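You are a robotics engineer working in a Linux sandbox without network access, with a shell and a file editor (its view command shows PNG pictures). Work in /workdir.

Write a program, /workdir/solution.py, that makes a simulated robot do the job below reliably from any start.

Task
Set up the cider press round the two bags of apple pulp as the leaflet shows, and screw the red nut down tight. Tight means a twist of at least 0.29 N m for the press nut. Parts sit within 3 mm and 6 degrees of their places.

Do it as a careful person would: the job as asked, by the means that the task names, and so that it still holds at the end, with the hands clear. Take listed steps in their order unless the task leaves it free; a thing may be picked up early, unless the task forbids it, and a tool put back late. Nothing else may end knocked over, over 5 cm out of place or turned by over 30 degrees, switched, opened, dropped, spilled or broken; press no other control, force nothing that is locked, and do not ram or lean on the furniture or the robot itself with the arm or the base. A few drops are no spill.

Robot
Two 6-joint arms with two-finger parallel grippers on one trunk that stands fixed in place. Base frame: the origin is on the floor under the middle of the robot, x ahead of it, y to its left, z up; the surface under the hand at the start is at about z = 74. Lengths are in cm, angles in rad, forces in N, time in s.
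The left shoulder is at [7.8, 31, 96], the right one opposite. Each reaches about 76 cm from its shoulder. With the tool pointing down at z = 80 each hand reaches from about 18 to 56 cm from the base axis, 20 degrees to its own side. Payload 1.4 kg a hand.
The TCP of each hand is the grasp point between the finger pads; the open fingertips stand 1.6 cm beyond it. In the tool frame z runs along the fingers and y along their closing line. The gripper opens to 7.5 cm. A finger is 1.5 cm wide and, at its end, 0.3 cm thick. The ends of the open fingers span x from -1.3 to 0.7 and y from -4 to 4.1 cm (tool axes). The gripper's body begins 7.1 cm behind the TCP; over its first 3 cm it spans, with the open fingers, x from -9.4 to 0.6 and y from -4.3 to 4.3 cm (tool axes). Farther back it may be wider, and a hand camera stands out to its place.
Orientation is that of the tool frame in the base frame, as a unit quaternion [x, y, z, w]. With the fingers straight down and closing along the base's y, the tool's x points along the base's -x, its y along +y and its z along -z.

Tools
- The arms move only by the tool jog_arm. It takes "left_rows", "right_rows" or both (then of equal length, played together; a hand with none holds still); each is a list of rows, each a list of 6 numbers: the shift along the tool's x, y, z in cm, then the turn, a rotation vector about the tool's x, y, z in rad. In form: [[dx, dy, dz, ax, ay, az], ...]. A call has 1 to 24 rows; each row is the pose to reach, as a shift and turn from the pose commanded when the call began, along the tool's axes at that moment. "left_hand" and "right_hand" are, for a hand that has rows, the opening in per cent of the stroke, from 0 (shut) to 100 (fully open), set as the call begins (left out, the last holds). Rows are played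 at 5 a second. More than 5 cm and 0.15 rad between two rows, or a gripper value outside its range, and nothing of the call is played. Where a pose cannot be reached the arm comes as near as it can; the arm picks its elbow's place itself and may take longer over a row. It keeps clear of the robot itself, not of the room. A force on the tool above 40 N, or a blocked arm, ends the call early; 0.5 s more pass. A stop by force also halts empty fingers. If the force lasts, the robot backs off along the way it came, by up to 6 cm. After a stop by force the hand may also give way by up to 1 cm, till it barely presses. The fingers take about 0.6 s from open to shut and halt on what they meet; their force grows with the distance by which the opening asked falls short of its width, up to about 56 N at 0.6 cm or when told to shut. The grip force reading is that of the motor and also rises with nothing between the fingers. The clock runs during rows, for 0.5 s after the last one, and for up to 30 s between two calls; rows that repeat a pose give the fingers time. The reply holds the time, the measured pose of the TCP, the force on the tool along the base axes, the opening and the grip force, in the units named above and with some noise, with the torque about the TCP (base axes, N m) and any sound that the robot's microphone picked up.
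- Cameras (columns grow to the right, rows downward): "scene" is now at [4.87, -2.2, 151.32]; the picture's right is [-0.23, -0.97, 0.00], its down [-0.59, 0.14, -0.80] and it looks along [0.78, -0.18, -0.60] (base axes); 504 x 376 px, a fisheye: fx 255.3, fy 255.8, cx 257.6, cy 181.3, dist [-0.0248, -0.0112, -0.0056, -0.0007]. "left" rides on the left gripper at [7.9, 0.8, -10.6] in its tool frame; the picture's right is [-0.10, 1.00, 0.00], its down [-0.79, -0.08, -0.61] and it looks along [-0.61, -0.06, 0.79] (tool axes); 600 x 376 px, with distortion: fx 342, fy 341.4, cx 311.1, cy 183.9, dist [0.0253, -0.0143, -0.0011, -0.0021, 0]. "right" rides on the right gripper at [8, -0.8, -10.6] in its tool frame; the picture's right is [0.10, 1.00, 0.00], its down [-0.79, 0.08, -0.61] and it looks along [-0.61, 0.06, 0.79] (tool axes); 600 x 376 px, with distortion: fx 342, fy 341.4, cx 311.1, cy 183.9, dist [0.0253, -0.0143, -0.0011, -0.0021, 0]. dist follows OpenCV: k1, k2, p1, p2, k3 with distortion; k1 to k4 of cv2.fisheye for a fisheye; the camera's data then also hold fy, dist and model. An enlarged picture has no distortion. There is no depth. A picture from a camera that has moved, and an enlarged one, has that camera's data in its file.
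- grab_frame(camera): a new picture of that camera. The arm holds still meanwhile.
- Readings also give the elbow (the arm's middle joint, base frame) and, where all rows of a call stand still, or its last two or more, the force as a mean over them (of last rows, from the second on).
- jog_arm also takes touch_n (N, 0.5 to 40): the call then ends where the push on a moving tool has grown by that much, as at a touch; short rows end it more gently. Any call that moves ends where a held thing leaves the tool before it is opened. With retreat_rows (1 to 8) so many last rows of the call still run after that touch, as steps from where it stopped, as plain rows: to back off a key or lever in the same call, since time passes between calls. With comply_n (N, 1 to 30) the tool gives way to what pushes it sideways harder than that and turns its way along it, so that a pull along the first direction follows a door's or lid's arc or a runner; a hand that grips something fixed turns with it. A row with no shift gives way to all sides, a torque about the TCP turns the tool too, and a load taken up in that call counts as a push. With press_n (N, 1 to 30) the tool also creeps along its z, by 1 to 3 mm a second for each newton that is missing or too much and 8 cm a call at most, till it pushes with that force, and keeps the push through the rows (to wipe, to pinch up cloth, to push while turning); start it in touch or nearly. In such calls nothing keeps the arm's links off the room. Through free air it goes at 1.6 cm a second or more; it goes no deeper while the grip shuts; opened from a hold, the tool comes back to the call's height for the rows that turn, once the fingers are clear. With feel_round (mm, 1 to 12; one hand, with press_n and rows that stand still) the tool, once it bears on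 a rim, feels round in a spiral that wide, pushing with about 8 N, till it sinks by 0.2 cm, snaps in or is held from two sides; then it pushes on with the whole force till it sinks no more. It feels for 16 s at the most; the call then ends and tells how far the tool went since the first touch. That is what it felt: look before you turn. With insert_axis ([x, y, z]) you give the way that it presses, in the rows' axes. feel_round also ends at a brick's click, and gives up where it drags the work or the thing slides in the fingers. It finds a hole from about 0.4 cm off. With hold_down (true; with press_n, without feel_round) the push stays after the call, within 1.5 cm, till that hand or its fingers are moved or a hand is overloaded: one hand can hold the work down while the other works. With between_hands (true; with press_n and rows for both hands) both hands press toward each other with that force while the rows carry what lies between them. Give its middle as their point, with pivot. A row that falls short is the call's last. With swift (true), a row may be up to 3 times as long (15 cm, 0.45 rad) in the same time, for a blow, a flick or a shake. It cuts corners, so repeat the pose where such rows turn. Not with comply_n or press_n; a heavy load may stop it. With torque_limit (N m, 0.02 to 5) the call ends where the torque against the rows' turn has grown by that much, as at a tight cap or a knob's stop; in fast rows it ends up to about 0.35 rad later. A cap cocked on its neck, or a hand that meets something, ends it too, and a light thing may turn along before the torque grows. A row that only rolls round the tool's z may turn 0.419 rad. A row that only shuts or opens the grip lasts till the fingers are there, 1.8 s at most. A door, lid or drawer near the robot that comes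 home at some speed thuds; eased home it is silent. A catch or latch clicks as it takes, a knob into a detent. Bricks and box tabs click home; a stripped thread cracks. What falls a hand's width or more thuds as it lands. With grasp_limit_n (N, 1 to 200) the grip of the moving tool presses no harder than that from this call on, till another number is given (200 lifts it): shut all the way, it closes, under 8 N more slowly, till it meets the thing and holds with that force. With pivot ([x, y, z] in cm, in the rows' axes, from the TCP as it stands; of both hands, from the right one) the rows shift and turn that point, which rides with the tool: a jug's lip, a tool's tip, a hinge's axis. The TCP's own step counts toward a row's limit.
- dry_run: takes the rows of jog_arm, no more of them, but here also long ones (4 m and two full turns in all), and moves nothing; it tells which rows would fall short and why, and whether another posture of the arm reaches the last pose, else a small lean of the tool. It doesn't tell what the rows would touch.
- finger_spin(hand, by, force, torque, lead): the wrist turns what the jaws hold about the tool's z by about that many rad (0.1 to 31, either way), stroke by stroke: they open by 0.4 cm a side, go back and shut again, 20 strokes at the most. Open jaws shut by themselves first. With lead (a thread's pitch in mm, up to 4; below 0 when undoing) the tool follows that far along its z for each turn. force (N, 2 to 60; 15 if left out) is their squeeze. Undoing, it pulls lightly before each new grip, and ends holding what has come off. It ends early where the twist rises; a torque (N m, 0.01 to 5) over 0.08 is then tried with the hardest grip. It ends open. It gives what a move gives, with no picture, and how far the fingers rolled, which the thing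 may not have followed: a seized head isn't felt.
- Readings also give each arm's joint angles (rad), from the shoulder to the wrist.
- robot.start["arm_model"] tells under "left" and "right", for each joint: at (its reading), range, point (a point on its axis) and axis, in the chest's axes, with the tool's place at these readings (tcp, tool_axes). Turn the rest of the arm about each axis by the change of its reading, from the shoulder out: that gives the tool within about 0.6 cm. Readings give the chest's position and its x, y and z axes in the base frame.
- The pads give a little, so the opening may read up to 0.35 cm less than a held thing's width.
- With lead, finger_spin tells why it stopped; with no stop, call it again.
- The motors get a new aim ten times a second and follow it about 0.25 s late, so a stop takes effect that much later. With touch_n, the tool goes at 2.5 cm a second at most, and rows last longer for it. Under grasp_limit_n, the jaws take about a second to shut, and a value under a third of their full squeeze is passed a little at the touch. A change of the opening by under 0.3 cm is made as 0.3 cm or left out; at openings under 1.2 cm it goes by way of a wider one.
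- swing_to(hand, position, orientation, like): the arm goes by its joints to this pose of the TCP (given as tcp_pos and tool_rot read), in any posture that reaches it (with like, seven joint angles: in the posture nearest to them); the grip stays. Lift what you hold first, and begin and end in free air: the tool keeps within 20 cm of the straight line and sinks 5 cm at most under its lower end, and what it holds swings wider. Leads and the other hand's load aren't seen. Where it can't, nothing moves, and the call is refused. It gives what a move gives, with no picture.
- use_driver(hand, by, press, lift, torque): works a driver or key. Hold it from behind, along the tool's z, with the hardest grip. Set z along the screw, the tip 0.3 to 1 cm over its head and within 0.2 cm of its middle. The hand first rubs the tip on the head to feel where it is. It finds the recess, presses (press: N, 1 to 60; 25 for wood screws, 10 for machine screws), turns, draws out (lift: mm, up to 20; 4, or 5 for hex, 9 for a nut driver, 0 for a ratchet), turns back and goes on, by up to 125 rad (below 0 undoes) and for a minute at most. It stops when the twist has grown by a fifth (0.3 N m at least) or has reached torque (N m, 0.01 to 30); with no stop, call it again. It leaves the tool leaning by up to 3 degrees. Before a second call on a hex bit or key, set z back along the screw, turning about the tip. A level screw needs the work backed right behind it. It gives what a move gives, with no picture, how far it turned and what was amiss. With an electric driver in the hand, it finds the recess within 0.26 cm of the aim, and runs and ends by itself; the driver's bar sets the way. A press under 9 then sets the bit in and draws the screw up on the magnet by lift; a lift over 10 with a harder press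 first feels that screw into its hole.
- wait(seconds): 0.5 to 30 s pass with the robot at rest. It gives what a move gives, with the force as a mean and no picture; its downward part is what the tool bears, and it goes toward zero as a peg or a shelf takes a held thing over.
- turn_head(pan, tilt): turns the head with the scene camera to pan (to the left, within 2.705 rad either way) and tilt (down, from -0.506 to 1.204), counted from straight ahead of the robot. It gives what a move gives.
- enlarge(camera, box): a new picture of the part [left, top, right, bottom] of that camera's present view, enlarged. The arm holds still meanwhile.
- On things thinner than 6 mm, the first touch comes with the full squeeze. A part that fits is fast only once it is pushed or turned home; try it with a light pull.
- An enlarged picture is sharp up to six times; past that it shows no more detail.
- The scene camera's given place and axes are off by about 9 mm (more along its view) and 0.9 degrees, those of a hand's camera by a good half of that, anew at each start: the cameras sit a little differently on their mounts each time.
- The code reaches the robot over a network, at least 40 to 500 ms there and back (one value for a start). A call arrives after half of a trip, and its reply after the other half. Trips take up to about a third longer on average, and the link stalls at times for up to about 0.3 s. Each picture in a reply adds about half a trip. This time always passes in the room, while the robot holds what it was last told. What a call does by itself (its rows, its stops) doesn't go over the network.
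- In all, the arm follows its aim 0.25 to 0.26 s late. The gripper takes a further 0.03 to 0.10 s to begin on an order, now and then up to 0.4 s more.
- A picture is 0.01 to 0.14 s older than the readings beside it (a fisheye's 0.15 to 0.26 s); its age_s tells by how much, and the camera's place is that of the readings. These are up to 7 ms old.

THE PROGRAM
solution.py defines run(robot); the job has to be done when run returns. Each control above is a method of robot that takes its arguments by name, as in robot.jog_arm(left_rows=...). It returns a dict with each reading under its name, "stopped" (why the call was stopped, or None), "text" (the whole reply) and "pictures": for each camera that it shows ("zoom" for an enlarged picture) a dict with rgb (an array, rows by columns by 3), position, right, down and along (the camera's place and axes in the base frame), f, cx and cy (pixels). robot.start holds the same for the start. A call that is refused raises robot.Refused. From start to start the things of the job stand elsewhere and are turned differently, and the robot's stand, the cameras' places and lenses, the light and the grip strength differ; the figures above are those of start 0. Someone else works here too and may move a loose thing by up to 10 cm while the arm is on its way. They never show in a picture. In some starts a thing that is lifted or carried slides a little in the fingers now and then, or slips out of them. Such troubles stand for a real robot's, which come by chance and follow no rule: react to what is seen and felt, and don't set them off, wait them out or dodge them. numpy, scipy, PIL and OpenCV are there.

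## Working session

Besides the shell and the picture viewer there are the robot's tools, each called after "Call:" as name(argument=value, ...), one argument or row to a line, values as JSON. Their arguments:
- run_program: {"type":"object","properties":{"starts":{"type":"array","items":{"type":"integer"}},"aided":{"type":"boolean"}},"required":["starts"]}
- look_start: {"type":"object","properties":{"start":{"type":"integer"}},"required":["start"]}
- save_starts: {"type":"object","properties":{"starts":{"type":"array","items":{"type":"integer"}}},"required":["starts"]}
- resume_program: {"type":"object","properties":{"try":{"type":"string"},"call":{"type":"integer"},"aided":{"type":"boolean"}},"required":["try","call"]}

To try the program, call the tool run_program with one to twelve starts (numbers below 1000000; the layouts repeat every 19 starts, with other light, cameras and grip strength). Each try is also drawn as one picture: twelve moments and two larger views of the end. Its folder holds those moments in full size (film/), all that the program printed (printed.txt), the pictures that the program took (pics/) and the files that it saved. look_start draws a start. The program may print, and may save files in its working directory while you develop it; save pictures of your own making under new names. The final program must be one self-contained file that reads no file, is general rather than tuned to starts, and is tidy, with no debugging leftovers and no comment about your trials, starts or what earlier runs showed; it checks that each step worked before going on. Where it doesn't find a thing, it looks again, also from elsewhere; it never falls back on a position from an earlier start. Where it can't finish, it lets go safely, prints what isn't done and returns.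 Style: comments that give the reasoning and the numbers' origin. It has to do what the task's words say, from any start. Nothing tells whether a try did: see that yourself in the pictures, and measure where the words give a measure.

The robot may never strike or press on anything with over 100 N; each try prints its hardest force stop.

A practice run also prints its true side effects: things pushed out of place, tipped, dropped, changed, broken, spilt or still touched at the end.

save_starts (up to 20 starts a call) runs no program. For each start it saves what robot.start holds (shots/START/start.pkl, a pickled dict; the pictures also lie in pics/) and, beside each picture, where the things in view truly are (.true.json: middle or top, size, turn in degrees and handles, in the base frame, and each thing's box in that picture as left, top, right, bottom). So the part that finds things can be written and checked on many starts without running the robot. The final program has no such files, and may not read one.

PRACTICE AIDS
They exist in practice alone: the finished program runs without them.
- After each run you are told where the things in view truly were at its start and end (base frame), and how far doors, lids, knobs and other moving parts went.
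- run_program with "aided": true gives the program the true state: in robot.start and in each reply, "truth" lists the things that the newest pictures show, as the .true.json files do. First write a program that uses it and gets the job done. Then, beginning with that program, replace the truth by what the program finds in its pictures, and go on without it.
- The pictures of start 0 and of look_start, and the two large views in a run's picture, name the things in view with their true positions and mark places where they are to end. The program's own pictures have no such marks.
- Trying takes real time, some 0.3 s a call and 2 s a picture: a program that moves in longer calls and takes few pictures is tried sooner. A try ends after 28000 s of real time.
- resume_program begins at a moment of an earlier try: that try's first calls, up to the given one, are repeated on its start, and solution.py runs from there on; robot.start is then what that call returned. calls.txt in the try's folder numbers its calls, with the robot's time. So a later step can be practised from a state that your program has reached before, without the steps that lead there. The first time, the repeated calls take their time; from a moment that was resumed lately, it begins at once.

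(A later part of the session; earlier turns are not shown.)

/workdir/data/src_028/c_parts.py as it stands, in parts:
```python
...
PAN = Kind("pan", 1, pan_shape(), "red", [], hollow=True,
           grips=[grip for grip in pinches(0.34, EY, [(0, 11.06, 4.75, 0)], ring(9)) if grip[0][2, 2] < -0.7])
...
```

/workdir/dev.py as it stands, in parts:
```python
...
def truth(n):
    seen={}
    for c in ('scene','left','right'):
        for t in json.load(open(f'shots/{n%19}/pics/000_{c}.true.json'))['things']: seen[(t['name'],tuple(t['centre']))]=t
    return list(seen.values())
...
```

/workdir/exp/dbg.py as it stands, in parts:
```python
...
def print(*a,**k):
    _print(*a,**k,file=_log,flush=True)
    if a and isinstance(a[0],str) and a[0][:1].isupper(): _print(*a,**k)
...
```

```bash
cd /workdir && cat exp/dbg.py build.py exp/ed.py exp/st.py
```

```text
import pickle, time, io, base64, zlib, traceback
np.set_printoptions(precision=2,suppress=True,linewidth=190)
_count=[0]; _calls=[0]; _log=open('log.txt','w'); _print=print
def print(*a,**k):
    _print(*a,**k,file=_log,flush=True)
    if a and isinstance(a[0],str) and a[0][:1].isupper(): _print(*a,**k)
_said=set(); _true={}; _job=[None]; _tl=open('truth.txt','w')
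def _truth(things):
    import json; _tl.write(json.dumps([_calls[0],things])+'\n'); _tl.flush()
    pan=[t for t in things if t['name']=='press pan']
    if not pan or not _job[0]: return
    P=inv(flat(*pan[0]['centre'][:2],74,rad(pan[0]['yaw'])))
    for i,step in enumerate(_job[0].steps):
        for j,p in enumerate(step):
            for t in things:
                if p.thing and p.kind.name.split()[-1] in t['name'] or (p.thing and p.kind is CROSS and 'pan' not in t['name'] and t['size'][0]>10):
                    d=(inv(p.T)@P@np.r_[t['centre'],1])[:3]-[0,0,0.9*(p.kind is BOARD)]
                    if np.linalg.norm(d[:2])<1.5 and abs(d[2])<1.2: _true[i,j,p.kind.name]=(d,t['tilt'],(t['yaw']-pan[0]['yaw']-np.degrees(yaw_of(p.T))+90)%180-90)
class _Robot:
    def __init__(s,r): s.r=r; s.start=r.start; s.Refused=r.Refused
    def __getattr__(s,n):
        f=getattr(s.r,n)
        def g(**k):
            _calls[0]+=1; r=f(**k)
            odd=[l for l in r['text'].splitlines() if not l.startswith(('left_','right_','chest','clock','head')) and 'joints allow' not in l]
            key=''.join(c for c in ' '.join(odd) if c.isalpha())
            if r.get('stopped') or 'out of reach' in r['text'] or key not in _said: print('  !! call',_calls[0],n,str(odd)[:300]); _said.add(key)
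            if r.get('truth'): _truth(r['truth'])
            return r
        return g
def _draw(view,outlines,s=1.5):
    im=cv2.resize(view.rgb,None,fx=s,fy=s,interpolation=cv2.INTER_CUBIC)
    for o in outlines:
        if not len(o.index): continue
        for uv,n,f in zip(o.uv,o.normals,o.found()):
            p=(uv+0.5)*s-0.5; t=np.array([n[1],-n[0]])*1.2
            cv2.line(im,tuple(np.int32((p-t)*16)),tuple(np.int32((p+t)*16)),(0,255,0) if f else (0,0,255),1,cv2.LINE_AA,4)
    return im
def _note(self,arm,views,focus,share,rest,means,cov):
    _count[0]+=1; bodies=[self.pan]+self.things+arm.parts
    cv2.imwrite('L%03d.jpg'%_count[0],np.hstack([_draw(view,[Outline(view,b,bodies+arm.bulk()*(view.camera is self.eye)) for b in bodies],564/view.size[1]) for view in views])[...,::-1],[1,85])
    k=[1,1,1,57.3,57.3,57.3]
    print('  L%d c%d t%.0f'%(_count[0],_calls[0],arm.reply['clock']),arm.name[0],'%.2f %.2f'%(share,rest),'hand',to_row(inv(means[arm.hand])@arm.hand.T)*k,*((focus.kind.name,to_row(inv(means[focus])@focus.T)*k,np.sqrt(np.diag(cov[focus]))[:3]) if focus else ()))
Bench.note=_note
_survey=Bench.survey
def _s(self):
    t=time.process_time()
    try: _survey(self)
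    finally:
        _count[0]+=1; b=[self.pan]+self.things
        if self.view: cv2.imwrite('L%03d.jpg'%_count[0],_draw(self.view,[Outline(self.view,x,b) for x in b],1)[...,::-1],[1,85])
        print('  L%d c%d survey %d things %.0fs'%(_count[0],_calls[0],len(self.things),time.process_time()-t),'pan',self.pan.T[:2,3],'%.1f'%np.degrees(yaw_of(self.pan.T)),'weak',[(x.kind.name,x.world[:3,3].round(),round(x.quality,2)) for x in self.things if x.quality<SURE])
Bench.survey=_s
def _wrap(name,show):
    f=globals()[name]
    def g(*a,**k):
        r=f(*a,**k); show(r,*a); return r
    globals()[name]=g
_wrap('lower',lambda r,arm,target,end,entry,w:print('   lower -> %.2f (end %.2f entry %.2f)'%(r,end,entry),arm.miss(target,foot_of(arm))*[1,1,1,57,57,57],arm.force))
_wrap('grasp',lambda r,bench,thing,g:print('   gripped %.2f of %.2f'%(g.arm.width,g.widths[0]),'lean %.0f'%(180-np.degrees(tilt_of(g.arm.hand.T))),to_row(r@g.T[0])*[1,1,1,57,57,57]))
_wrap('put',lambda r,bench,arm,place:print('   rests',min((to_row(inv(place.world)@place.thing.world@t)*[1,1,1,57,57,57] for t in place.turns),key=lambda v:np.abs(v[3:]).sum())))
def _names():
    d={id(v):k for k,v in globals().items() if isinstance(v,(type,Kind,Shape,Node))}
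    d.update({id(v.shape):k+'.shape' for k,v in globals().items() if isinstance(v,Kind)})
    d.update({id(v):'FINGER_SHAPES[%d]'%k for k,v in FINGER_SHAPES.items()}); return d
def _dump(job):
    names=_names()
    class P(pickle.Pickler):
        def persistent_id(s,o): return 'robot' if isinstance(o,_Robot) else 'None' if isinstance(o,View) else names.get(id(o))
    f=io.BytesIO(); R=[a.reply for a in job.bench.arms]
    for a in job.bench.arms: a.reply={k:v for k,v in a.reply.items() if k!='pictures'}
    P(f).dump(job); open('state%04d.bin'%_calls[0],'wb').write(zlib.compress(f.getvalue()))
def _load(data,robot):
    class U(pickle.Unpickler):
        def persistent_load(s,n): return robot if n=='robot' else eval(n,globals())
    job=U(io.BytesIO(zlib.decompress(data))).load(); job.bench.changed=True; return job
_recover=Job.recover
def _r(self):
    if not any(a.held for a in self.bench.arms) or 1: _dump(self); print('== recover',_calls[0])
    return _recover(self)
Job.recover=_r
_persist=Job.persist
def _p(self,action,*a):
    _job[0]=self
    if not(a and a[0].thing):
        _dump(self); print('== state',_calls[0],action.__name__,a and a[0].kind.name,'real %.0f cpu %.0f'%(time.time()-_t0,time.process_time()))
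    return _persist(self,action,*a)
Job.persist=_p; _t0=time.time(); _run=run; _STATE=None; _Job=Job
def run(robot):
    global Job
    robot=_Robot(robot)
    if _STATE:
        job=_load(base64.b64decode(_STATE),robot); _calls[0]=_CALL; _Job.__new__=lambda c,*a:job if a else object.__new__(c); _Job.__init__=lambda s,r:None
    try: _run(robot)
    except Exception: print('Crash',traceback.format_exc())
    if _true:
        try:
            robot.grab_frame(camera='scene'); b=_job[0].bench; b.survey()
        except Exception as e: print('Late',e)
        for k,v in _true.items(): print('true',k,*v)
        print('Off:',' '.join('%s%.2f'%(k[2][:2],np.linalg.norm(v[0][:2]))+('/%d,%d'%(v[1],v[2]) if (v[1]>3 or abs(v[2])>3 and k[2] not in 'hoop washer nut') else '') for k,v in _true.items() if k[2]!='stave' or np.linalg.norm(v[0])>0.2))
    print('End calls',_calls[0],'real %.0f cpu %.0f'%(time.time()-_t0,time.process_time()))
import glob,sys,base64
s=''.join(open(f).read() for f in sorted(glob.glob('src/*.py')))
for f in sys.argv[1:]:
    s+='\n\n'+(open(f).read() if f.endswith('.py') else '_STATE=%r; _CALL=%d\n'%(base64.b64encode(open(f,'rb').read()),int(f[-8:-4])))
open('solution.py','w').write(s); compile(s,'solution.py','exec'); print(len(s.splitlines()),'lines')
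def sub(f,a,b,n=1):
    f='src/'+[x for x in __import__('os').listdir('src') if x.startswith(f)][0] if len(f)==1 else f
    s=open(f).read(); assert s.count(a)>=1,(f,a); open(f,'w').write(s.replace(a,b) if n==0 else s.replace(a,b,n))
def cut(f,a,b,new):
    f='src/'+[x for x in __import__('os').listdir('src') if x.startswith(f)][0] if len(f)==1 else f
    s=open(f).read(); i=s.index(a); j=s.index(b,i+1) if b else len(s); open(f,'w').write(s[:i]+new+s[j:])
# offline: load a state of a run, with the last panorama before it
import glob,types,sys,os
for f in sorted(glob.glob('src/*.py'))+['dev.py']: exec(open(f).read())
import io,zlib
class _Robot: pass
_Job=Job
_s=open('exp/dbg.py').read(); exec(_s[_s.index('def _load'):_s.index('_recover=')])
def state(path):
    job=_load(open(path,'rb').read(),None); b=job.bench; folder=os.path.dirname(path); call=int(path[-8:-4])
    L=[l.split() for l in open(folder+'/calls.txt') if l[0].isdigit()]; k=sum(l[3]=='enlarge' for l in L if int(l[0])<=call+14)//8-1
    if k>=0: b.view=View(run_pano(folder,k),b.eye); b.panorama=lambda:b.view
    return job,b
def why(b,p):
    t=b.loose(p.kind); B=b.obstacles(); G=[all_grips(a,p.kind) for a in b.arms]
    return 'NO[put %s pick %s]'%(np.round([g.plus(put_costs(g,p,B).min(0)).cost for g in G],1),[(x.T[:2,3].round(),np.round([g.plus(pick_costs(g,x,B)).cost for g in G],1),len(b.ground().spots(x))) for x in t])
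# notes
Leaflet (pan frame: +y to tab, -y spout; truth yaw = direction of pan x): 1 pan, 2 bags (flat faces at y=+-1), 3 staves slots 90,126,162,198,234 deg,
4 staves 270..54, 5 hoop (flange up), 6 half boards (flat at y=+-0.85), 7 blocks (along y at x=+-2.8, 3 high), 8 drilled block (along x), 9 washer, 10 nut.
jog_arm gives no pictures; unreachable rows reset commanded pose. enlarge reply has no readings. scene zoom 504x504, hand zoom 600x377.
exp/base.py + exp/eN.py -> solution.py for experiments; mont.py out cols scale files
exp/kin.py: analytic fk/ik verified. enlarge box must be inside the picture. runs/006_start4/log.pkl = calibration set (scene zooms + hand pics of the pan).
Robot's base plate (z~88, x<~14) hides near strip & must be avoided. Keep prints short (run_program echoes them).
calib sets now runs/007_start{4,9}/log.pkl (load() in exp/base.py; files >40MB get lost at restarts). Two starts in one run_program call run in parallel.
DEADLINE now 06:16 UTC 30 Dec
```

```bash
cd /workdir && export OMP_NUM_THREADS=1 OPENBLAS_NUM_THREADS=1; cat exp/panos.py | head -30; timeout 300 python3 exp/panos.py 0 0 | tail -3; ls data/pano; du -sh runs data; df -h /workdir | tail -1; ls runs/028_start60 | head -20; cat mont.py
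```

```text
import glob,os,sys
for f in sorted(glob.glob('src/*.py'))+['dev.py']: exec(open(f).read())
def collect():
    for n in RUNS:
        if not os.path.exists(f'data/pano/{n}.pkl'): pickle.dump(pano(n)[0],open(f'data/pano/{n}.pkl','wb'))
    for d in sorted(glob.glob('runs/0[1-9]*')):
        n=int(d.split('start')[-1])
        if int(d[5:8])>=17 and not os.path.exists(f'data/pano/{n}.pkl') and len(glob.glob(d+'/pics/*_zoom.png'))>=8:
            pickle.dump(run_pano(d),open(f'data/pano/{n}.pkl','wb'))
def bench_for(n):
    import types
    P=pickle.load(open(f'data/pano/{n}.pkl','rb')); b=Bench(types.SimpleNamespace(start=pickle.load(open(f'shots/{n%19}/start.pkl','rb'))))
    v=View(P,Node(camera_pose(P))); b.eye=v.camera; b.view=v; b.panorama=lambda:v; return b
ALL=lambda:sorted((int(os.path.basename(f)[:-4]) for f in glob.glob('data/pano/[0-9]*.pkl')),key=lambda n:(n%19,n))
if __name__=='__main__':
    k,m=int(sys.argv[1]),int(sys.argv[2])
    if m==0: collect(); print(ALL()); sys.exit()
    for n in ([int(a) for a in sys.argv[3:]] or ALL())[k::m]:
        b=bench_for(n); t=time.process_time(); b.survey(); B=[b.pan]+b.things
        pickle.dump((b.eye.T,b.pan.T,[(KINDS.index(x.kind),x.T,x.quality) for x in b.things]),open(f'data/pano/r{n}.pkl','wb'))
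        cv2.imwrite(f'data/pano/o{n}.jpg',draw(b.view,[Outline(b.view,x,B) for x in B],1)[...,::-1])
        for kd in KINDS: kd.count+=1
        G=[]
        for fallen in (False,True):
            F=Finder(b.view,B,[],fallen); pickle.dump([(KINDS.index(x.kind),x.T,x.quality) for x in F.trials],open(f'data/pano/g{n}_{fallen:d}.pkl','wb')); G+=[(round(float(x.quality),2),x.kind.name[:3],*x.T[:2,3].round().astype(int).tolist(),'L'*fallen+'F'*int(b.fence.shape.distance(x.T[None,:3,3])[0]<=0)) for x in sorted(F.trials,key=lambda x:-x.quality)[:3] if x.quality>.42]
        for kd in KINDS: kd.count-=1
        print(n%19,n,len(b.things),'GHOSTS',G,'%.0fs'%(time.process_time()-t),'minq %.2f'%min(x.quality for x in b.things),[(x.kind.name,*x.T[:2,3].round().astype(int).tolist(),round(float(x.quality),2),'LYING'*int(x.T[2,2]<.9)) for x in b.things if x.quality<SURE or x.T[2,2]<.9],flush=True)
[19, 57, 1, 58, 40, 22, 60, 23, 42, 62, 6, 44, 26, 64, 27, 46, 28, 47, 29, 67, 49, 68, 12, 31, 32, 70, 33, 71, 34, 72, 35, 54, 17, 36, 55, 37, 75]
1.pkl
12.pkl
17.pkl
19.pkl
22.pkl
23.pkl
26.pkl
27.pkl
28.pkl
29.pkl
31.pkl
32.pkl
33.pkl
34.pkl
35.pkl
36.pkl
37.pkl
40.pkl
42.pkl
44.pkl
46.pkl
47.pkl
49.pkl
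54.pkl
55.pkl
57.pkl
58.pkl
6.pkl
60.pkl
62.pkl
64.pkl
67.pkl
68.pkl
70.pkl
71.pkl
72.pkl
75.pkl
g19_0.pkl
g19_1.pkl
g1_0.pkl
g1_1.pkl
g22_0.pkl
g22_1.pkl
g23_0.pkl
g23_1.pkl
g26_0.pkl
g26_1.pkl
g33_0.pkl
g33_1.pkl
g34_0.pkl
g34_1.pkl
g44_0.pkl
g44_1.pkl
o1.jpg
o12.jpg
o17.jpg
o19.jpg
o22.jpg
o23.jpg
o26.jpg
o27.jpg
o28.jpg
o29.jpg
o31.jpg
o32.jpg
o33.jpg
o34.jpg
o35.jpg
o36.jpg
o40.jpg
o42.jpg
o44.jpg
o46.jpg
o47.jpg
o49.jpg
o54.jpg
o55.jpg
o6.jpg
r1.pkl
r12.pkl
r17.pkl
r19.pkl
r22.pkl
r23.pkl
r26.pkl
r27.pkl
r28.pkl
r29.pkl
r31.pkl
r32.pkl
r33.pkl
r34.pkl
r35.pkl
r36.pkl
r40.pkl
r42.pkl
r44.pkl
r46.pkl
r47.pkl
r49.pkl
r54.pkl
r55.pkl
r6.pkl
1.6G	runs
198M	data
/dev/vda        252G  3.3G   78G   4% /
L001.jpg
L002.jpg
L003.jpg
L004.jpg
L005.jpg
L006.jpg
L007.jpg
L008.jpg
L009.jpg
L010.jpg
L011.jpg
L012.jpg
L013.jpg
L014.jpg
L015.jpg
L016.jpg
L017.jpg
L018.jpg
L019.jpg
L020.jpg
import sys
from PIL import Image, ImageDraw
def mont(files,out,cols,scale=1.0):
    ims=[Image.open(f).convert('RGB') for f in files]
    ims=[i.resize((int(i.width*scale),int(i.height*scale)),Image.LANCZOS) for i in ims]
    w=max(i.width for i in ims);h=max(i.height for i in ims)
    rows=(len(ims)+cols-1)//cols
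    W=Image.new('RGB',(w*cols,h*rows))
    d=ImageDraw.Draw(W)
    for k,i in enumerate(ims):
        W.paste(i,((k%cols)*w,(k//cols)*h)); d.text(((k%cols)*w+2,(k//cols)*h+2),files[k].split('/')[-1],fill=(255,255,0))
    W.save(out)
if __name__=='__main__':
    mont(sys.argv[4:],sys.argv[1],int(sys.argv[2]),float(sys.argv[3]))
```

```bash
cd /workdir && for n in 6 68 64 58 60 71 62; do echo "== $n"; grep -a "^true" runs/028_start$n/log.txt | grep -v stave; grep -a "placed" runs/028_start$n/log.txt | grep -v stave | tr '\n' ';' | sed 's/ *placed//g'; echo; done
```

```text
== 6
true (0, 0, 'bag') [ 0.08  0.1  -0.08] 0 -1.0
true (0, 1, 'bag') [-0.11 -0.3  -0.08] 0 0.0
true (3, 0, 'hoop') [ 0.    0.   -0.05] 0 -48.0
true (4, 1, 'half board') [-0.02 -0.04  0.01] 0 -1.0
true (4, 0, 'half board') [-0.12 -0.14  0.01] 0 0.0
true (5, 1, 'block') [ 0.11 -0.1   0.03] 0 1.0
true (5, 0, 'block') [ 0.01 -0.1   0.03] 0 1.0
true (6, 0, 'drilled block') [ 0.  -0.1 -0. ] 0 0.0
 bag 0.08 cm 1.0 deg; bag 0.04 cm 0.7 deg; hoop 0.09 cm 0.3 deg; half board 0.12 cm 0.8 deg; half board 0.11 cm 0.5 deg; block 0.08 cm 1.3 deg; block 0.08 cm 0.9 deg; drilled block 0.14 cm 0.3 deg; washer 0.08 cm 0.3 deg; nut 0.10 cm 0.1 deg;
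== 68
true (0, 0, 'bag') [ 0.08  0.   -0.08] 0 0.0
true (0, 1, 'bag') [-0.03 -0.19 -0.08] 0 0.0
true (3, 0, 'hoop') [-0.    0.   -0.05] 0 30.0
true (4, 0, 'half board') [0.09 0.06 0.01] 0 -1.0
true (5, 1, 'block') [-0.09  0.06  0.03] 0 0.0
true (4, 1, 'half board') [-0.01  0.17  0.01] 0 -1.0
true (5, 0, 'block') [-0.   -0.15  0.03] 0 0.0
true (6, 0, 'drilled block') [-0.01 -0.1  -0.  ] 0 0.0
true (7, 0, 'washer') [-0.    0.   -0.02] 0 -69.0
 bag 0.03 cm 0.9 deg; bag 0.09 cm 1.6 deg; hoop 0.07 cm 0.1 deg; half board 0.10 cm 0.8 deg; half board 0.12 cm 0.4 deg; block 0.13 cm 0.4 deg; block 0.09 cm 0.9 deg; drilled block 0.08 cm 0.7 deg; washer 0.12 cm 0.4 deg; nut 0.12 cm 0.4 deg;
== 64
true (0, 0, 'bag') [ 0.02 -0.1  -0.08] 0 0.0
true (0, 1, 'bag') [-0.09 -0.29 -0.08] 0 1.0
true (3, 0, 'hoop') [ 0.    0.   -0.05] 0 -29.0
true (4, 0, 'half board') [-0.07  0.06  0.01] 0 0.0
true (5, 1, 'block') [ 0.1  -0.    0.03] 0 0.0
 bag 0.10 cm 0.2 deg; bag 0.23 cm 1.3 deg; bag 0.03 cm 0.6 deg; hoop 0.33 cm 0.2 deg; hoop 0.16 cm 0.1 deg; half board 0.09 cm 0.4 deg; half board 0.19 cm 0.7 deg; half board 0.06 cm 1.2 deg; block 0.09 cm 0.6 deg; block 0.07 cm 0.7 deg; drilled block 0.13 cm 0.2 deg; washer 0.14 cm 0.2 deg; nut 0.04 cm 0.3 deg;
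== 58
true (0, 0, 'bag') [-0.01  0.31 -0.08] 0 -1.0
true (0, 1, 'bag') [-0.04 -0.29 -0.08] 0 0.0
true (3, 0, 'hoop') [ 0.01  0.1  -0.05] 0 -10.0
true (4, 1, 'half board') [-0.11  0.07  0.01] 0 1.0
true (5, 0, 'block') [0.21 0.14 0.03] 0 4.0
true (4, 0, 'half board') [-0.    0.27  0.01] 0 -1.0
true (5, 1, 'block') [-0.1  -0.14  0.03] 0 3.0
true (6, 0, 'drilled block') [ 0.01  0.1  -0.  ] 0 0.0
 bag 0.11 cm 0.6 deg; bag 0.17 cm 1.9 deg; hoop 0.05 cm 0.2 deg; half board 0.14 cm 0.8 deg; half board 0.17 cm 0.9 deg; block 0.07 cm 2.3 deg; block 0.16 cm 2.9 deg; drilled block 0.15 cm 0.4 deg; washer 0.09 cm 0.4 deg; nut 0.08 cm 0.6 deg;
== 60
true (0, 0, 'bag') [ 0.03  0.12 -0.08] 0 -1.0
true (0, 1, 'bag') [-0.03 -0.29 -0.08] 0 0.0
true (3, 0, 'hoop') [ 0.    0.   -0.05] 0 71.0
true (4, 1, 'half board') [ 0.13 -0.01  0.01] 0 -1.0
true (5, 1, 'block') [ 0.04 -0.2   0.03] 0 -2.0
true (4, 0, 'half board') [ 0.13 -0.01  0.01] 0 0.0
true (5, 0, 'block') [-0.09  0.08  0.03] 0 0.0
true (6, 0, 'drilled block') [-0.1  -0.01 -0.  ] 0 0.0
true (7, 0, 'washer') [-0.01  0.1  -0.02] 0 69.0
 bag 0.22 cm 1.0 deg; bag 0.06 cm 1.1 deg; bag 0.14 cm 1.3 deg; hoop 0.09 cm 0.2 deg; half board 0.09 cm 0.9 deg; half board 0.04 cm 0.4 deg; block 0.17 cm 0.5 deg; block 0.13 cm 0.4 deg; drilled block 0.09 cm 0.8 deg; washer 0.08 cm 0.4 deg; nut 0.09 cm 0.3 deg;
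== 71
true (0, 0, 'bag') [ 0.    0.   -0.08] 0 1.0
true (0, 1, 'bag') [ 0.1  -0.1  -0.08] 0 0.0
true (3, 0, 'hoop') [ 0.1   0.   -0.05] 0 -5.0
true (4, 0, 'half board') [-0.4  -0.04  0.01] 0 2.0
true (5, 1, 'block') [ 0.1  -0.1   0.03] 0 -1.0
true (4, 1, 'half board') [0.   0.06 0.01] 0 0.0
true (5, 0, 'block') [-0.2  -0.1   0.03] 0 1.0
true (6, 0, 'drilled block') [-0.1  0.1 -0. ] 0 1.0
 bag 0.02 cm 0.9 deg; bag 0.08 cm 1.4 deg; hoop 0.08 cm 0.3 deg; half board 0.04 cm 0.9 deg; half board 0.05 cm 0.7 deg; block 0.25 cm 2.3 deg; block 0.32 cm 1.8 deg; block 0.21 cm 1.2 deg; block 0.12 cm 1.1 deg; drilled block 0.14 cm 0.9 deg; washer 0.05 cm 0.5 deg; nut 0.09 cm 0.1 deg;
== 62
true (0, 1, 'bag') [ 0.12  0.23 -0.08] 0 3.0
true (0, 0, 'bag') [ 0.16 -0.17 -0.08] 0 0.0
true (3, 0, 'hoop') [-0.11  0.09 -0.05] 0 -69.0
true (4, 1, 'half board') [-0.17 -0.04  0.01] 0 0.0
true (5, 1, 'block') [-0.09  0.08  0.03] 0 1.0
true (4, 0, 'half board') [-0.18  0.06  0.01] 0 0.0
true (5, 0, 'block') [-0.02  0.29  0.03] 0 0.0
true (6, 0, 'drilled block') [-0.11  0.09 -0.  ] 0 0.0
true (7, 0, 'washer') [ 0.1   0.01 -0.02] 0 -71.0
 bag 0.13 cm 1.2 deg; bag 0.23 cm 4.4 deg; bag 0.18 cm 1.0 deg; hoop 0.17 cm 0.3 deg; half board 0.12 cm 0.7 deg; half board 0.06 cm 0.8 deg; block 0.15 cm 0.9 deg; block 0.10 cm 1.2 deg; drilled block 0.12 cm 0.6 deg; washer 0.09 cm 0.6 deg; nut 0.07 cm 0.6 deg;
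```

```bash
cd /workdir && cat > exp/hist.py <<'E'
import sys,json,numpy as np,re
# history of true poses in the pan's frame
def hist(folder,name):
    last={}; out=[]
    ev=[(int(m.group(1)),m.group(2)) for m in re.finditer(r'== state (\d+) (.*?) real',open(folder+'/log.txt').read())]
    pan=None
    for l in open(folder+'/truth.txt'):
        c,T=json.loads(l)
        p=[t for t in T if t['name']=='press pan']
        if not p: continue
        p=p[0]; a=np.radians(p['yaw']); R=np.array([[np.cos(a),np.sin(a)],[-np.sin(a),np.cos(a)]])
        if pan!=(p['centre'],p['yaw']): pan=(p['centre'],p['yaw']); out.append('c%d PAN %s %s'%(c,*pan))
        for t in T:
            if name in t['name']:
                d=R@(np.array(t['centre'][:2])-p['centre'][:2])
                if np.linalg.norm(d)<8:
                    k=t['name'],np.sign(d[np.abs(d).argmax()]); v=(t['centre'],t['yaw'],t['tilt'])
                    if last.get(k)!=v:
                        last[k]=v; out.append('c%d [%s] %s (%.2f %.2f) z%.1f yaw%d tilt%d'%(c,[e[1] for e in ev if e[0]<=c][-1][5:],t['name'],*d,t['centre'][2],t['yaw']-p['yaw'],t['tilt']))
    return out
for f in sys.argv[2:]:
    print('==',f); print('\n'.join(l for l in hist('runs/'+f,sys.argv[1]) if 'PAN' in l or float(l.split(' z')[1].split()[0])<float(__import__('os').environ.get('Z',99))))
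E
Z=81 python3 exp/hist.py bag 028_start6 028_start64 028_start58 028_start60; head -c 1500 runs/028_start6/truth.txt
```

```text
== 028_start6
c1 PAN [42.9, 4.4, 83.8] -92.0
c98 [bag] pulp bag (0.08 3.40) z80.9 yaw-1 tilt1
c103 [bag] pulp bag (-0.02 3.30) z80.8 yaw-1 tilt1
c104 [bag] pulp bag (-0.02 3.40) z80.8 yaw-1 tilt1
c106 [bag] pulp bag (0.08 3.50) z80.8 yaw-1 tilt1
c107 [bag] pulp bag (0.08 3.50) z80.7 yaw-1 tilt1
c109 [bag] pulp bag (0.08 3.40) z80.7 yaw-1 tilt1
c111 [bag] pulp bag (0.08 3.50) z80.6 yaw-1 tilt0
c206 [bag] pulp bag (0.02 -3.40) z80.9 yaw180 tilt2
c211 [bag] pulp bag (0.02 -3.40) z80.8 yaw180 tilt2
c214 [bag] pulp bag (0.02 -3.30) z80.6 yaw180 tilt0
c678 [stave] pulp bag (0.02 -3.30) z80.5 yaw180 tilt0
c679 [stave] pulp bag (0.01 -3.20) z80.5 yaw180 tilt0
c697 [stave] pulp bag (0.11 -3.10) z80.5 yaw180 tilt0
c715 [stave] pulp bag (0.11 -3.10) z80.6 yaw180 tilt0
c716 [stave] pulp bag (0.11 -3.10) z80.5 yaw180 tilt0
c905 [half board] pulp bag (0.08 3.50) z80.5 yaw-1 tilt0
== 028_start64
c1 PAN [46.0, -14.5, 83.8] -88.0
c147 [bag] pulp bag (0.12 3.40) z80.9 yaw0 tilt1
c148 [bag] pulp bag (0.12 3.40) z80.8 yaw0 tilt1
c149 [bag] pulp bag (0.12 3.50) z80.8 yaw0 tilt1
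c150 [bag] pulp bag (0.12 3.50) z80.6 yaw0 tilt1
c151 [bag] pulp bag (0.12 3.40) z80.6 yaw0 tilt1
c153 [bag] pulp bag (0.12 3.40) z80.7 yaw0 tilt1
c154 [bag] pulp bag (0.12 3.30) z80.7 yaw0 tilt1
c156 [bag] pulp bag (0.12 3.30) z80.6 yaw0 tilt0
c263 [bag] pulp bag (0.18 -3.41) z80.8 yaw180 tilt2
c265 [bag] pulp bag (0.09 -3.21) z80.9 yaw180 tilt2
c268 [bag] pulp bag (0.09 -3.21) z80.8 yaw180 tilt2
c269 [bag] pulp bag (-0.02 -3.30) z80.8 yaw180 tilt3
c271 [bag] pulp bag (-0.02 -3.30) z80.8 yaw180 tilt2
c272 [bag] pulp bag (-0.02 -3.40) z80.7 yaw180 tilt2
c274 [bag] pulp bag (-0.11 -3.20) z80.7 yaw180 tilt2
c276 [bag] pulp bag (-0.01 -3.20) z80.7 yaw179 tilt3
c277 [bag] pulp bag (0.09 -3.11) z80.6 yaw179 tilt0
c297 [bag] pulp bag (0.09 -3.21) z80.6 yaw179 tilt0
c299 [bag] pulp bag (0.09 -3.21) z80.6 yaw179 tilt1
c302 [bag] pulp bag (0.18 -3.31) z80.7 yaw181 tilt3
c303 [bag] pulp bag (0.18 -3.31) z80.7 yaw180 tilt2
c306 [bag] pulp bag (0.18 -3.41) z80.6 yaw180 tilt0
c891 [stave] pulp bag (0.19 -3.11) z80.5 yaw181 tilt0
c1046 [half board] pulp bag (0.12 3.30) z80.5 yaw0 tilt0
c1100 PAN [46.0, -14.6, 83.8] -88.0
c1366 PAN [46.0, -14.5, 83.8] -88.0
c1405 PAN [46.0, -14.6, 83.8] -88.0
c1408 [en ()] pulp bag (0.02 3.30) z80.6 yaw0 tilt0
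c1409 [en ()] pulp bag (0.02 3.30) z80.5 yaw0 tilt0
c1648 [en ()] pulp bag (0.02 3.30) z80.6 yaw0 tilt0
c1649 [en ()] pulp bag (0.02 3.30) z80.5 yaw0 tilt0
c1724 [en ()] pulp bag (0.02 3.30) z80.6 yaw0 tilt0
c1725 [en ()] pulp bag (0.02 3.30) z80.5 yaw0 tilt0
== 028_start58
c1 PAN [47.8, -0.2, 83.8] -89.0
c76 [bag] pulp bag (-0.04 3.60) z80.8 yaw0 tilt1
c77 [bag] pulp bag (-0.14 3.50) z80.7 yaw0 tilt1
c78 [bag] pulp bag (-0.04 3.60) z80.9 yaw0 tilt1
c81 [bag] pulp bag (-0.14 3.50) z80.6 yaw0 tilt1
c83 [bag] pulp bag (-0.04 3.60) z80.7 yaw0 tilt1
c84 [bag] pulp bag (-0.04 3.70) z80.7 yaw0 tilt1
c85 [bag] pulp bag (-0.04 3.60) z80.6 yaw0 tilt1
c86 [bag] pulp bag (-0.04 3.50) z80.6 yaw0 tilt1
c89 [bag] pulp bag (-0.04 3.50) z80.6 yaw0 tilt2
c90 [bag] pulp bag (-0.04 3.60) z80.6 yaw1 tilt0
c216 [bag] pulp bag (0.14 -3.20) z80.8 yaw181 tilt3
c217 [bag] pulp bag (0.14 -3.30) z80.8 yaw181 tilt3
c218 [bag] pulp bag (0.24 -3.20) z80.8 yaw181 tilt3
c221 [bag] pulp bag (0.24 -3.30) z80.8 yaw181 tilt3
c222 [bag] pulp bag (0.24 -3.20) z80.8 yaw181 tilt3
c224 [bag] pulp bag (0.24 -3.20) z80.7 yaw181 tilt3
c225 [bag] pulp bag (0.24 -3.20) z80.7 yaw181 tilt4
c226 [bag] pulp bag (0.15 -3.10) z80.6 yaw181 tilt0
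c248 PAN [47.6, -0.2, 83.8] -88.0
c248 [stave] pulp bag (0.09 -3.21) z80.6 yaw181 tilt0
c248 [stave] pulp bag (-0.08 3.50) z80.6 yaw0 tilt0
c249 PAN [46.4, -0.2, 83.8] -87.0
c249 [stave] pulp bag (0.14 -3.11) z80.6 yaw180 tilt0
c249 [stave] pulp bag (-0.01 3.61) z80.6 yaw-1 tilt0
c250 PAN [45.7, -0.2, 83.8] -87.0
c250 [stave] pulp bag (0.14 -3.11) z80.6 yaw180 tilt0
c250 [stave] pulp bag (-0.01 3.71) z80.6 yaw-1 tilt0
c985 [half board] pulp bag (-0.01 3.71) z80.5 yaw-1 tilt0
c1084 [half board] pulp bag (0.14 -3.11) z80.5 yaw180 tilt0
c1331 [nut] pulp bag (0.04 -3.11) z80.5 yaw181 tilt0
c1805 [en ()] pulp bag (0.04 -3.11) z80.5 yaw180 tilt0
== 028_start60
c1 PAN [56.7, 0.0, 83.8] -94.0
c48 PAN [53.1, 0.0, 83.8] -96.0
c49 PAN [51.2, 0.0, 83.8] -96.0
c50 PAN [49.3, 0.0, 83.8] -96.0
c51 PAN [47.2, -0.1, 83.8] -96.0
c163 [bag] pulp bag (0.03 3.52) z80.9 yaw0 tilt1
c166 [bag] pulp bag (0.04 3.42) z80.7 yaw0 tilt2
c167 [bag] pulp bag (-0.16 3.40) z80.6 yaw0 tilt1
c168 [bag] pulp bag (-0.17 3.50) z80.7 yaw0 tilt1
c170 [bag] pulp bag (-0.17 3.50) z80.8 yaw0 tilt1
c171 [bag] pulp bag (-0.17 3.50) z80.6 yaw0 tilt0
c186 [bag] pulp bag (-0.17 3.50) z80.6 yaw-2 tilt1
c188 [bag] pulp bag (-0.17 3.50) z80.6 yaw-2 tilt0
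c189 [bag] pulp bag (-0.16 3.40) z80.6 yaw-1 tilt0
c190 [bag] pulp bag (-0.04 3.21) z80.6 yaw-1 tilt0
c193 [bag] pulp bag (-0.03 3.11) z80.6 yaw1 tilt1
c194 [bag] pulp bag (-0.04 3.21) z80.6 yaw0 tilt1
c195 [bag] pulp bag (-0.05 3.31) z80.6 yaw0 tilt0
c196 [bag] pulp bag (0.05 3.32) z80.6 yaw-1 tilt0
c197 [bag] pulp bag (0.04 3.42) z80.6 yaw-1 tilt1
c202 [bag] pulp bag (0.04 3.42) z80.6 yaw-1 tilt0
c295 [bag] pulp bag (0.14 -3.20) z80.8 yaw180 tilt2
c299 [bag] pulp bag (0.04 -3.21) z80.8 yaw180 tilt2
c300 [bag] pulp bag (0.04 -3.21) z80.7 yaw180 tilt2
c302 [bag] pulp bag (0.04 -3.21) z80.6 yaw180 tilt0
c304 [bag] pulp bag (0.04 -3.21) z80.6 yaw179 tilt0
c581 [stave] pulp bag (0.03 3.52) z80.6 yaw-1 tilt0
c736 [stave] pulp bag (0.03 -3.11) z80.6 yaw179 tilt0
c1490 [stave] pulp bag (0.03 -3.11) z80.6 yaw180 tilt0
c1492 [stave] pulp bag (0.03 -3.11) z80.5 yaw180 tilt0
c1612 [half board] pulp bag (0.03 3.52) z80.5 yaw-1 tilt0
[1, [{"name": "press pan", "centre": [42.9, 4.4, 83.8], "size": [22.4, 26.0, 19.7], "yaw": -92.0, "tilt": 0, "foot_top_z": [74.0, 93.7]}, {"name": "oak stave", "centre": [31.5, 37.2, 78.9], "size": [3.5, 1.2, 9.0], "yaw": 155.0, "tilt": 0, "foot_top_z": [74.4, 83.4]}, {"name": "oak stave", "centre": [42.8, 39.3, 78.9], "size": [3.5, 1.2, 9.0], "yaw": -100.0, "tilt": 0, "foot_top_z": [74.4, 83.4]}, {"name": "oak stave", "centre": [41.9, 51.4, 78.5], "size": [3.5, 1.2, 9.0], "yaw": -111.0, "tilt": 0, "foot_top_z": [74.0, 83.0]}, {"name": "oak stave", "centre": [38.8, 38.7, 78.9], "size": [3.5, 1.2, 9.0], "yaw": 13.0, "tilt": 0, "foot_top_z": [74.4, 83.4]}, {"name": "oak stave", "centre": [52.7, 32.2, 78.9], "size": [3.5, 1.2, 9.0], "yaw": -91.0, "tilt": 0, "foot_top_z": [74.4, 83.4]}, {"name": "oak stave", "centre": [28.6, 25.5, 78.9], "size": [3.5, 1.2,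 9.0], "yaw": -91.0, "tilt": 0, "foot_top_z": [74.4, 83.4]}, {"name": "oak stave", "centre": [34.6, 25.4, 78.9], "size": [3.5, 1.2, 9.0], "yaw": -91.0, "tilt": 0, "foot_top_z": [74.4, 83.4]}, {"name": "oak stave", "centre": [40.6, 25.3, 78.9], "size": [3.5, 1.2, 9.0], "yaw": -91.0, "tilt": 0, "foot_top_z": [74.4, 83.4]}, {"name": "oak stave", "centre": [44.0, 26.8, 78.9], "size": [3.5, 1.2, 9.0], "yaw": -114.0, "tilt": 0, "foot_top_z": [74.4, 83.4]}, {"name": "oak stave", "centre": [63.7, 19.0, 78.5], "size": [3.5, 1.2, 9.0], "yaw": 93.0, "tilt": 0, "foot_top_z": [74.0, 83.0]}, {"name": "basket hoop", "centre": [49.3, -27.5, 75.
```

```bash
cd /workdir && Z=86 python3 exp/hist.py board 028_start71 028_start58 028_start62 | cut -c1-90; Z=87.5 python3 exp/hist.py "ing block" 028_start71 028_start58 028_start62 | cut -c1-90; python3 - <<'E'
import json
l=open('/workdir/runs/028_start71/truth.txt').readline()
print({t['name'] for t in json.loads(l)[1]})
E
```

```text
== 028_start71
c1 PAN [39.0, 1.0, 83.8] -90.0
c904 [half board] half board (0.00 3.50) z85.7 yaw0 tilt1
c908 [half board] half board (-0.10 3.50) z85.8 yaw0 tilt1
c909 [half board] half board (-0.10 3.60) z85.8 yaw0 tilt1
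c910 [half board] half board (-0.10 3.50) z85.7 yaw0 tilt1
c911 [half board] half board (-0.10 3.60) z85.8 yaw0 tilt1
c912 [half board] half board (0.00 3.50) z85.5 yaw0 tilt0
c1057 [block] half board (-0.40 3.60) z85.5 yaw1 tilt0
c1120 [block] half board (-0.50 3.60) z85.5 yaw1 tilt0
c1121 [block] half board (-0.50 3.50) z85.5 yaw1 tilt0
c1471 [en ()] half board (-0.50 3.50) z85.5 yaw2 tilt0
c1515 [en ()] half board (-0.40 3.50) z85.5 yaw2 tilt0
c1697 [en ()] half board (-0.00 -3.60) z85.5 yaw180 tilt0
== 028_start58
c1 PAN [47.8, -0.2, 83.8] -89.0
c248 PAN [47.6, -0.2, 83.8] -88.0
c249 PAN [46.4, -0.2, 83.8] -87.0
c250 PAN [45.7, -0.2, 83.8] -87.0
c1076 [half board] half board (0.12 -3.51) z85.8 yaw180 tilt1
c1080 [half board] half board (0.01 -3.61) z85.7 yaw180 tilt1
c1083 [half board] half board (-0.09 -3.70) z85.7 yaw180 tilt1
c1084 [half board] half board (-0.09 -3.70) z85.5 yaw180 tilt0
c1141 [block] half board (-0.19 -3.69) z85.5 yaw180 tilt0
c1192 [block] half board (0.21 -3.72) z85.5 yaw181 tilt0
c1331 [nut] half board (0.11 -3.61) z85.5 yaw181 tilt0
c1392 [en ()] half board (-0.00 3.81) z85.5 yaw-1 tilt0
== 028_start62
c1 PAN [57.0, -8.4, 83.8] 88.0
c44 PAN [57.1, -8.5, 83.8] 89.0
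c45 PAN [56.7, -8.7, 83.8] 87.0
c46 PAN [52.3, -9.4, 83.8] 85.0
c47 PAN [50.3, -9.5, 83.8] 85.0
c48 PAN [48.3, -9.6, 83.8] 84.0
c49 PAN [46.5, -9.6, 83.8] 84.0
c50 PAN [45.7, -9.6, 83.8] 84.0
c899 [half board] half board (-0.03 -3.52) z85.9 yaw-180 tilt1
c903 [half board] half board (0.08 -3.61) z85.9 yaw-180 tilt1
c904 [half board] half board (0.09 -3.71) z85.9 yaw-180 tilt0
c905 [half board] half board (0.08 -3.61) z85.5 yaw-180 tilt0
c909 [half board] half board (-0.03 -3.52) z85.5 yaw-180 tilt0
c910 [half board] half board (-0.04 -3.42) z85.5 yaw-180 tilt1
c912 [half board] half board (-0.04 -3.42) z85.5 yaw-180 tilt0
c1118 [block] half board (0.17 -3.50) z85.5 yaw-180 tilt0
c1723 [en ()] half board (-0.18 3.60) z85.5 yaw0 tilt0
== 028_start71
c1 PAN [39.0, 1.0, 83.8] -90.0
== 028_start58
c1 PAN [47.8, -0.2, 83.8] -89.0
c248 PAN [47.6, -0.2, 83.8] -88.0
c249 PAN [46.4, -0.2, 83.8] -87.0
c250 PAN [45.7, -0.2, 83.8] -87.0
== 028_start62
c1 PAN [57.0, -8.4, 83.8] 88.0
c44 PAN [57.1, -8.5, 83.8] 89.0
c45 PAN [56.7, -8.7, 83.8] 87.0
c46 PAN [52.3, -9.4, 83.8] 85.0
c47 PAN [50.3, -9.5, 83.8] 85.0
c48 PAN [48.3, -9.6, 83.8] 84.0
c49 PAN [46.5, -9.6, 83.8] 84.0
c50 PAN [45.7, -9.6, 83.8] 84.0
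{'press block', 'press pan', 'pulp bag', 'half board', 'basket hoop', 'oak stave'}
```

```bash
cd /workdir && awk '/== state 6[0-9][0-9]/{p=1} /== state 7[3-9][0-9]/{p=0} p' runs/028_start6/log.txt | cut -c1-200 | head -90
```

```text
== state 639 fill stave real 2397 cpu 257
plan stave left 5.7 5.7 0 [63.23 18.55 78.9 ] -> [35.61  4.5  81.8 ] True
  L73 c644 t1416 l 1.00 1.00 hand [-0.07 -0.02 -0.04  0.04 -0.03 -0.02] stave [ 0.18 -0.1  -0.28 -0.04 -0.04  1.14] [0.13 0.17 0.14]
  L74 c647 t1422 l 0.88 0.88 hand [ 0.06  0.01 -0.1  -0.02  0.06  0.02] stave [-0.03 -0.39 -0.19 -0.02  0.06  0.44] [0.11 0.14 0.11]
   gripped 3.42 of 3.45 lean 36 [-0.32  0.   -0.16  0.   -0.5   0.  ]
  L75 c663 t1458 l 0.87 0.86 hand [-0.02 -0.02 -0.03  0.01 -0.05 -0.11] stave [-0.02  0.34  0.2   1.95  0.15  0.02] [0.01 0.06 0.02]
  L76 c667 t1468 l 0.82 0.86 hand [ 0.05 -0.12 -0.04  0.15 -0.16  0.05] stave [-0.    0.07  0.02  0.27 -0.01 -0.03] [0.01 0.07 0.03]
     1.70 1.93 lag 0.23 [0.01 0.01] [-1.1  0.  -0.3] 
     1.45 1.81 lag 0.36 [-0.08  0.1 ] [-0.1  0.9  0.5] 
     1.20 1.63 lag 0.43 [-0.17  0.1 ] [ 0.3  0.4 -0.5] 
     0.95 1.62 lag 0.67 [-0.18  0.12] [-0.4 -0.3  5.2] 
     0.70 1.59 lag 0.89 [-0.21  0.1 ] [-1.2  0.9  7.7] 
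     0.70 1.63 lag 0.93 [-0.44  0.18] [-0.5 -1.   3.2] w
     0.70 1.62 lag 0.92 [-0.48  0.4 ] [ 0.  -0.7  4.7] w
   lower -> 1.62 (end -0.10 entry 1.57) [-0.48  0.4  -1.62  0.49  0.67  0.11] [ 0.  -0.7  4.7]
  L77 c684 t1502 l 0.82 0.86 hand [-0.05  0.12  0.04 -0.14 -0.05 -0.12] stave [ 0.01  0.04  0.02  0.7  -0.12 -0.01] [0.01 0.07 0.03]
     1.74 1.87 lag 0.13 [-0.03 -0.03] [ 0.5 -0.9  0.6] 
     1.49 1.84 lag 0.35 [-0.2   0.15] [ 0.4 -0.4 -0.3] 
     1.24 1.63 lag 0.39 [-0.07  0.14] [-1.8  2.8  0.9] 
     0.99 1.65 lag 0.65 [-0.15  0.07] [-0.4 -1.2  4.7] 
     0.74 1.61 lag 0.87 [-0.26  0.07] [-0.7 -0.8  7. ] 
     0.74 1.64 lag 0.90 [-0.56  0.23] [ 0.3 -0.2  2.8] w
     0.74 1.64 lag 0.89 [-0.56  0.29] [-0.5 -1.   4.9] w
   lower -> 1.64 (end -0.10 entry 1.57) [-0.56  0.29 -1.64  0.73  1.51  0.49] [-0.5 -1.   4.9]
  L78 c701 t1534 l 0.90 0.86 hand [ 0.04 -0.02  0.02 -0.04 -0.05  0.  ] stave [ 0.01  0.03 -0.02  1.1  -0.07  0.1 ] [0.01 0.07 0.02]
     1.85 2.11 lag 0.26 [-0.07  0.09] [-0.5  0.7 -0.5] 
     1.60 2.09 lag 0.49 [-0.11  0.18] [0.9 1.1 0.4] 
     1.35 1.88 lag 0.53 [-0.21  0.23] [-0.2 -0.2  0.5] 
     1.10 1.60 lag 0.50 [-0.04  0.11] [-0.2 -0.5  2. ] 
     0.85 1.60 lag 0.75 [-0.18  0.13] [-0.3  0.1  4.2] 
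     0.60 1.58 lag 0.98 [-0.25  0.18] [-2.1 -0.2  5.8] 
     0.60 1.60 lag 1.00 [-0.27  0.14] [-1.6 -0.1  2.5] w
     0.60 1.59 lag 0.99 [-0.25  0.06] [-1.3  0.3  3.5] w
   lower -> 1.59 (end -0.10 entry 1.57) [-0.25  0.06 -1.59  0.29  1.04  0.55] [-1.3  0.3  3.5]
  L79 c721 t1570 l 0.96 0.87 hand [-0.05  0.03  0.03 -0.03 -0.12 -0.08] stave [-0.   -0.07  0.02 -0.9  -0.06 -0.05] [0.01 0.07 0.03]
     1.74 1.79 lag 0.05 [-0.01  0.11] [ 0.  -0.3  1.4] 
     1.49 1.61 lag 0.12 [-0.02  0.09] [0.2 0.3 0.5] 
     1.24 1.38 lag 0.14 [-0.05 -0.04] [-0.5 -0.8  0.4] 
     0.99 1.33 lag 0.34 [-0.1  -0.05] [-0.5 -0.3  3.3] 
     0.74 1.29 lag 0.55 [-0.09 -0.03] [-2.3  1.6  5.1] 
     0.49 1.26 lag 0.77 [-0.1  -0.04] [-4.4  1.2  8.4] 
     0.49 0.24 lag -0.24 [ 0.   -0.08] [-0.1 -1.  -0.3] w
     0.24 0.16 lag -0.07 [ 0.03 -0.11] [ 0.1 -0.3  0.9] 
     -0.01 0.10 lag 0.11 [ 0.03 -0.06] [-0.2 -0.1  0.5] 
     -0.26 0.05 lag 0.31 [-0.   -0.08] [0.2 0.2 3.3] 
     -0.51 0.02 lag 0.53 [-0.02 -0.05] [-2.2  0.6  6. ] 
     -0.76 0.01 lag 0.77 [-0.03 -0.08] [-3.   0.6  6.9] 
   lower -> 0.01 (end -0.10 entry 1.57) [-0.03 -0.08 -0.01 -0.04 -0.74 -0.21] [-3.   0.6  6.9]
  L80 c742 t1606 l 1.00 0.87 hand [ 0.01 -0.02 -0.03 -0.    0.05 -0.01] stave [-0.03  0.22  0.09 -0.21 -0.01 -0.43] [0.02 0.1  0.06]
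   rests [-0.03  0.22  0.09 -0.21 -0.01 -0.43]
  placed stave 0.22 cm 0.5 deg
```

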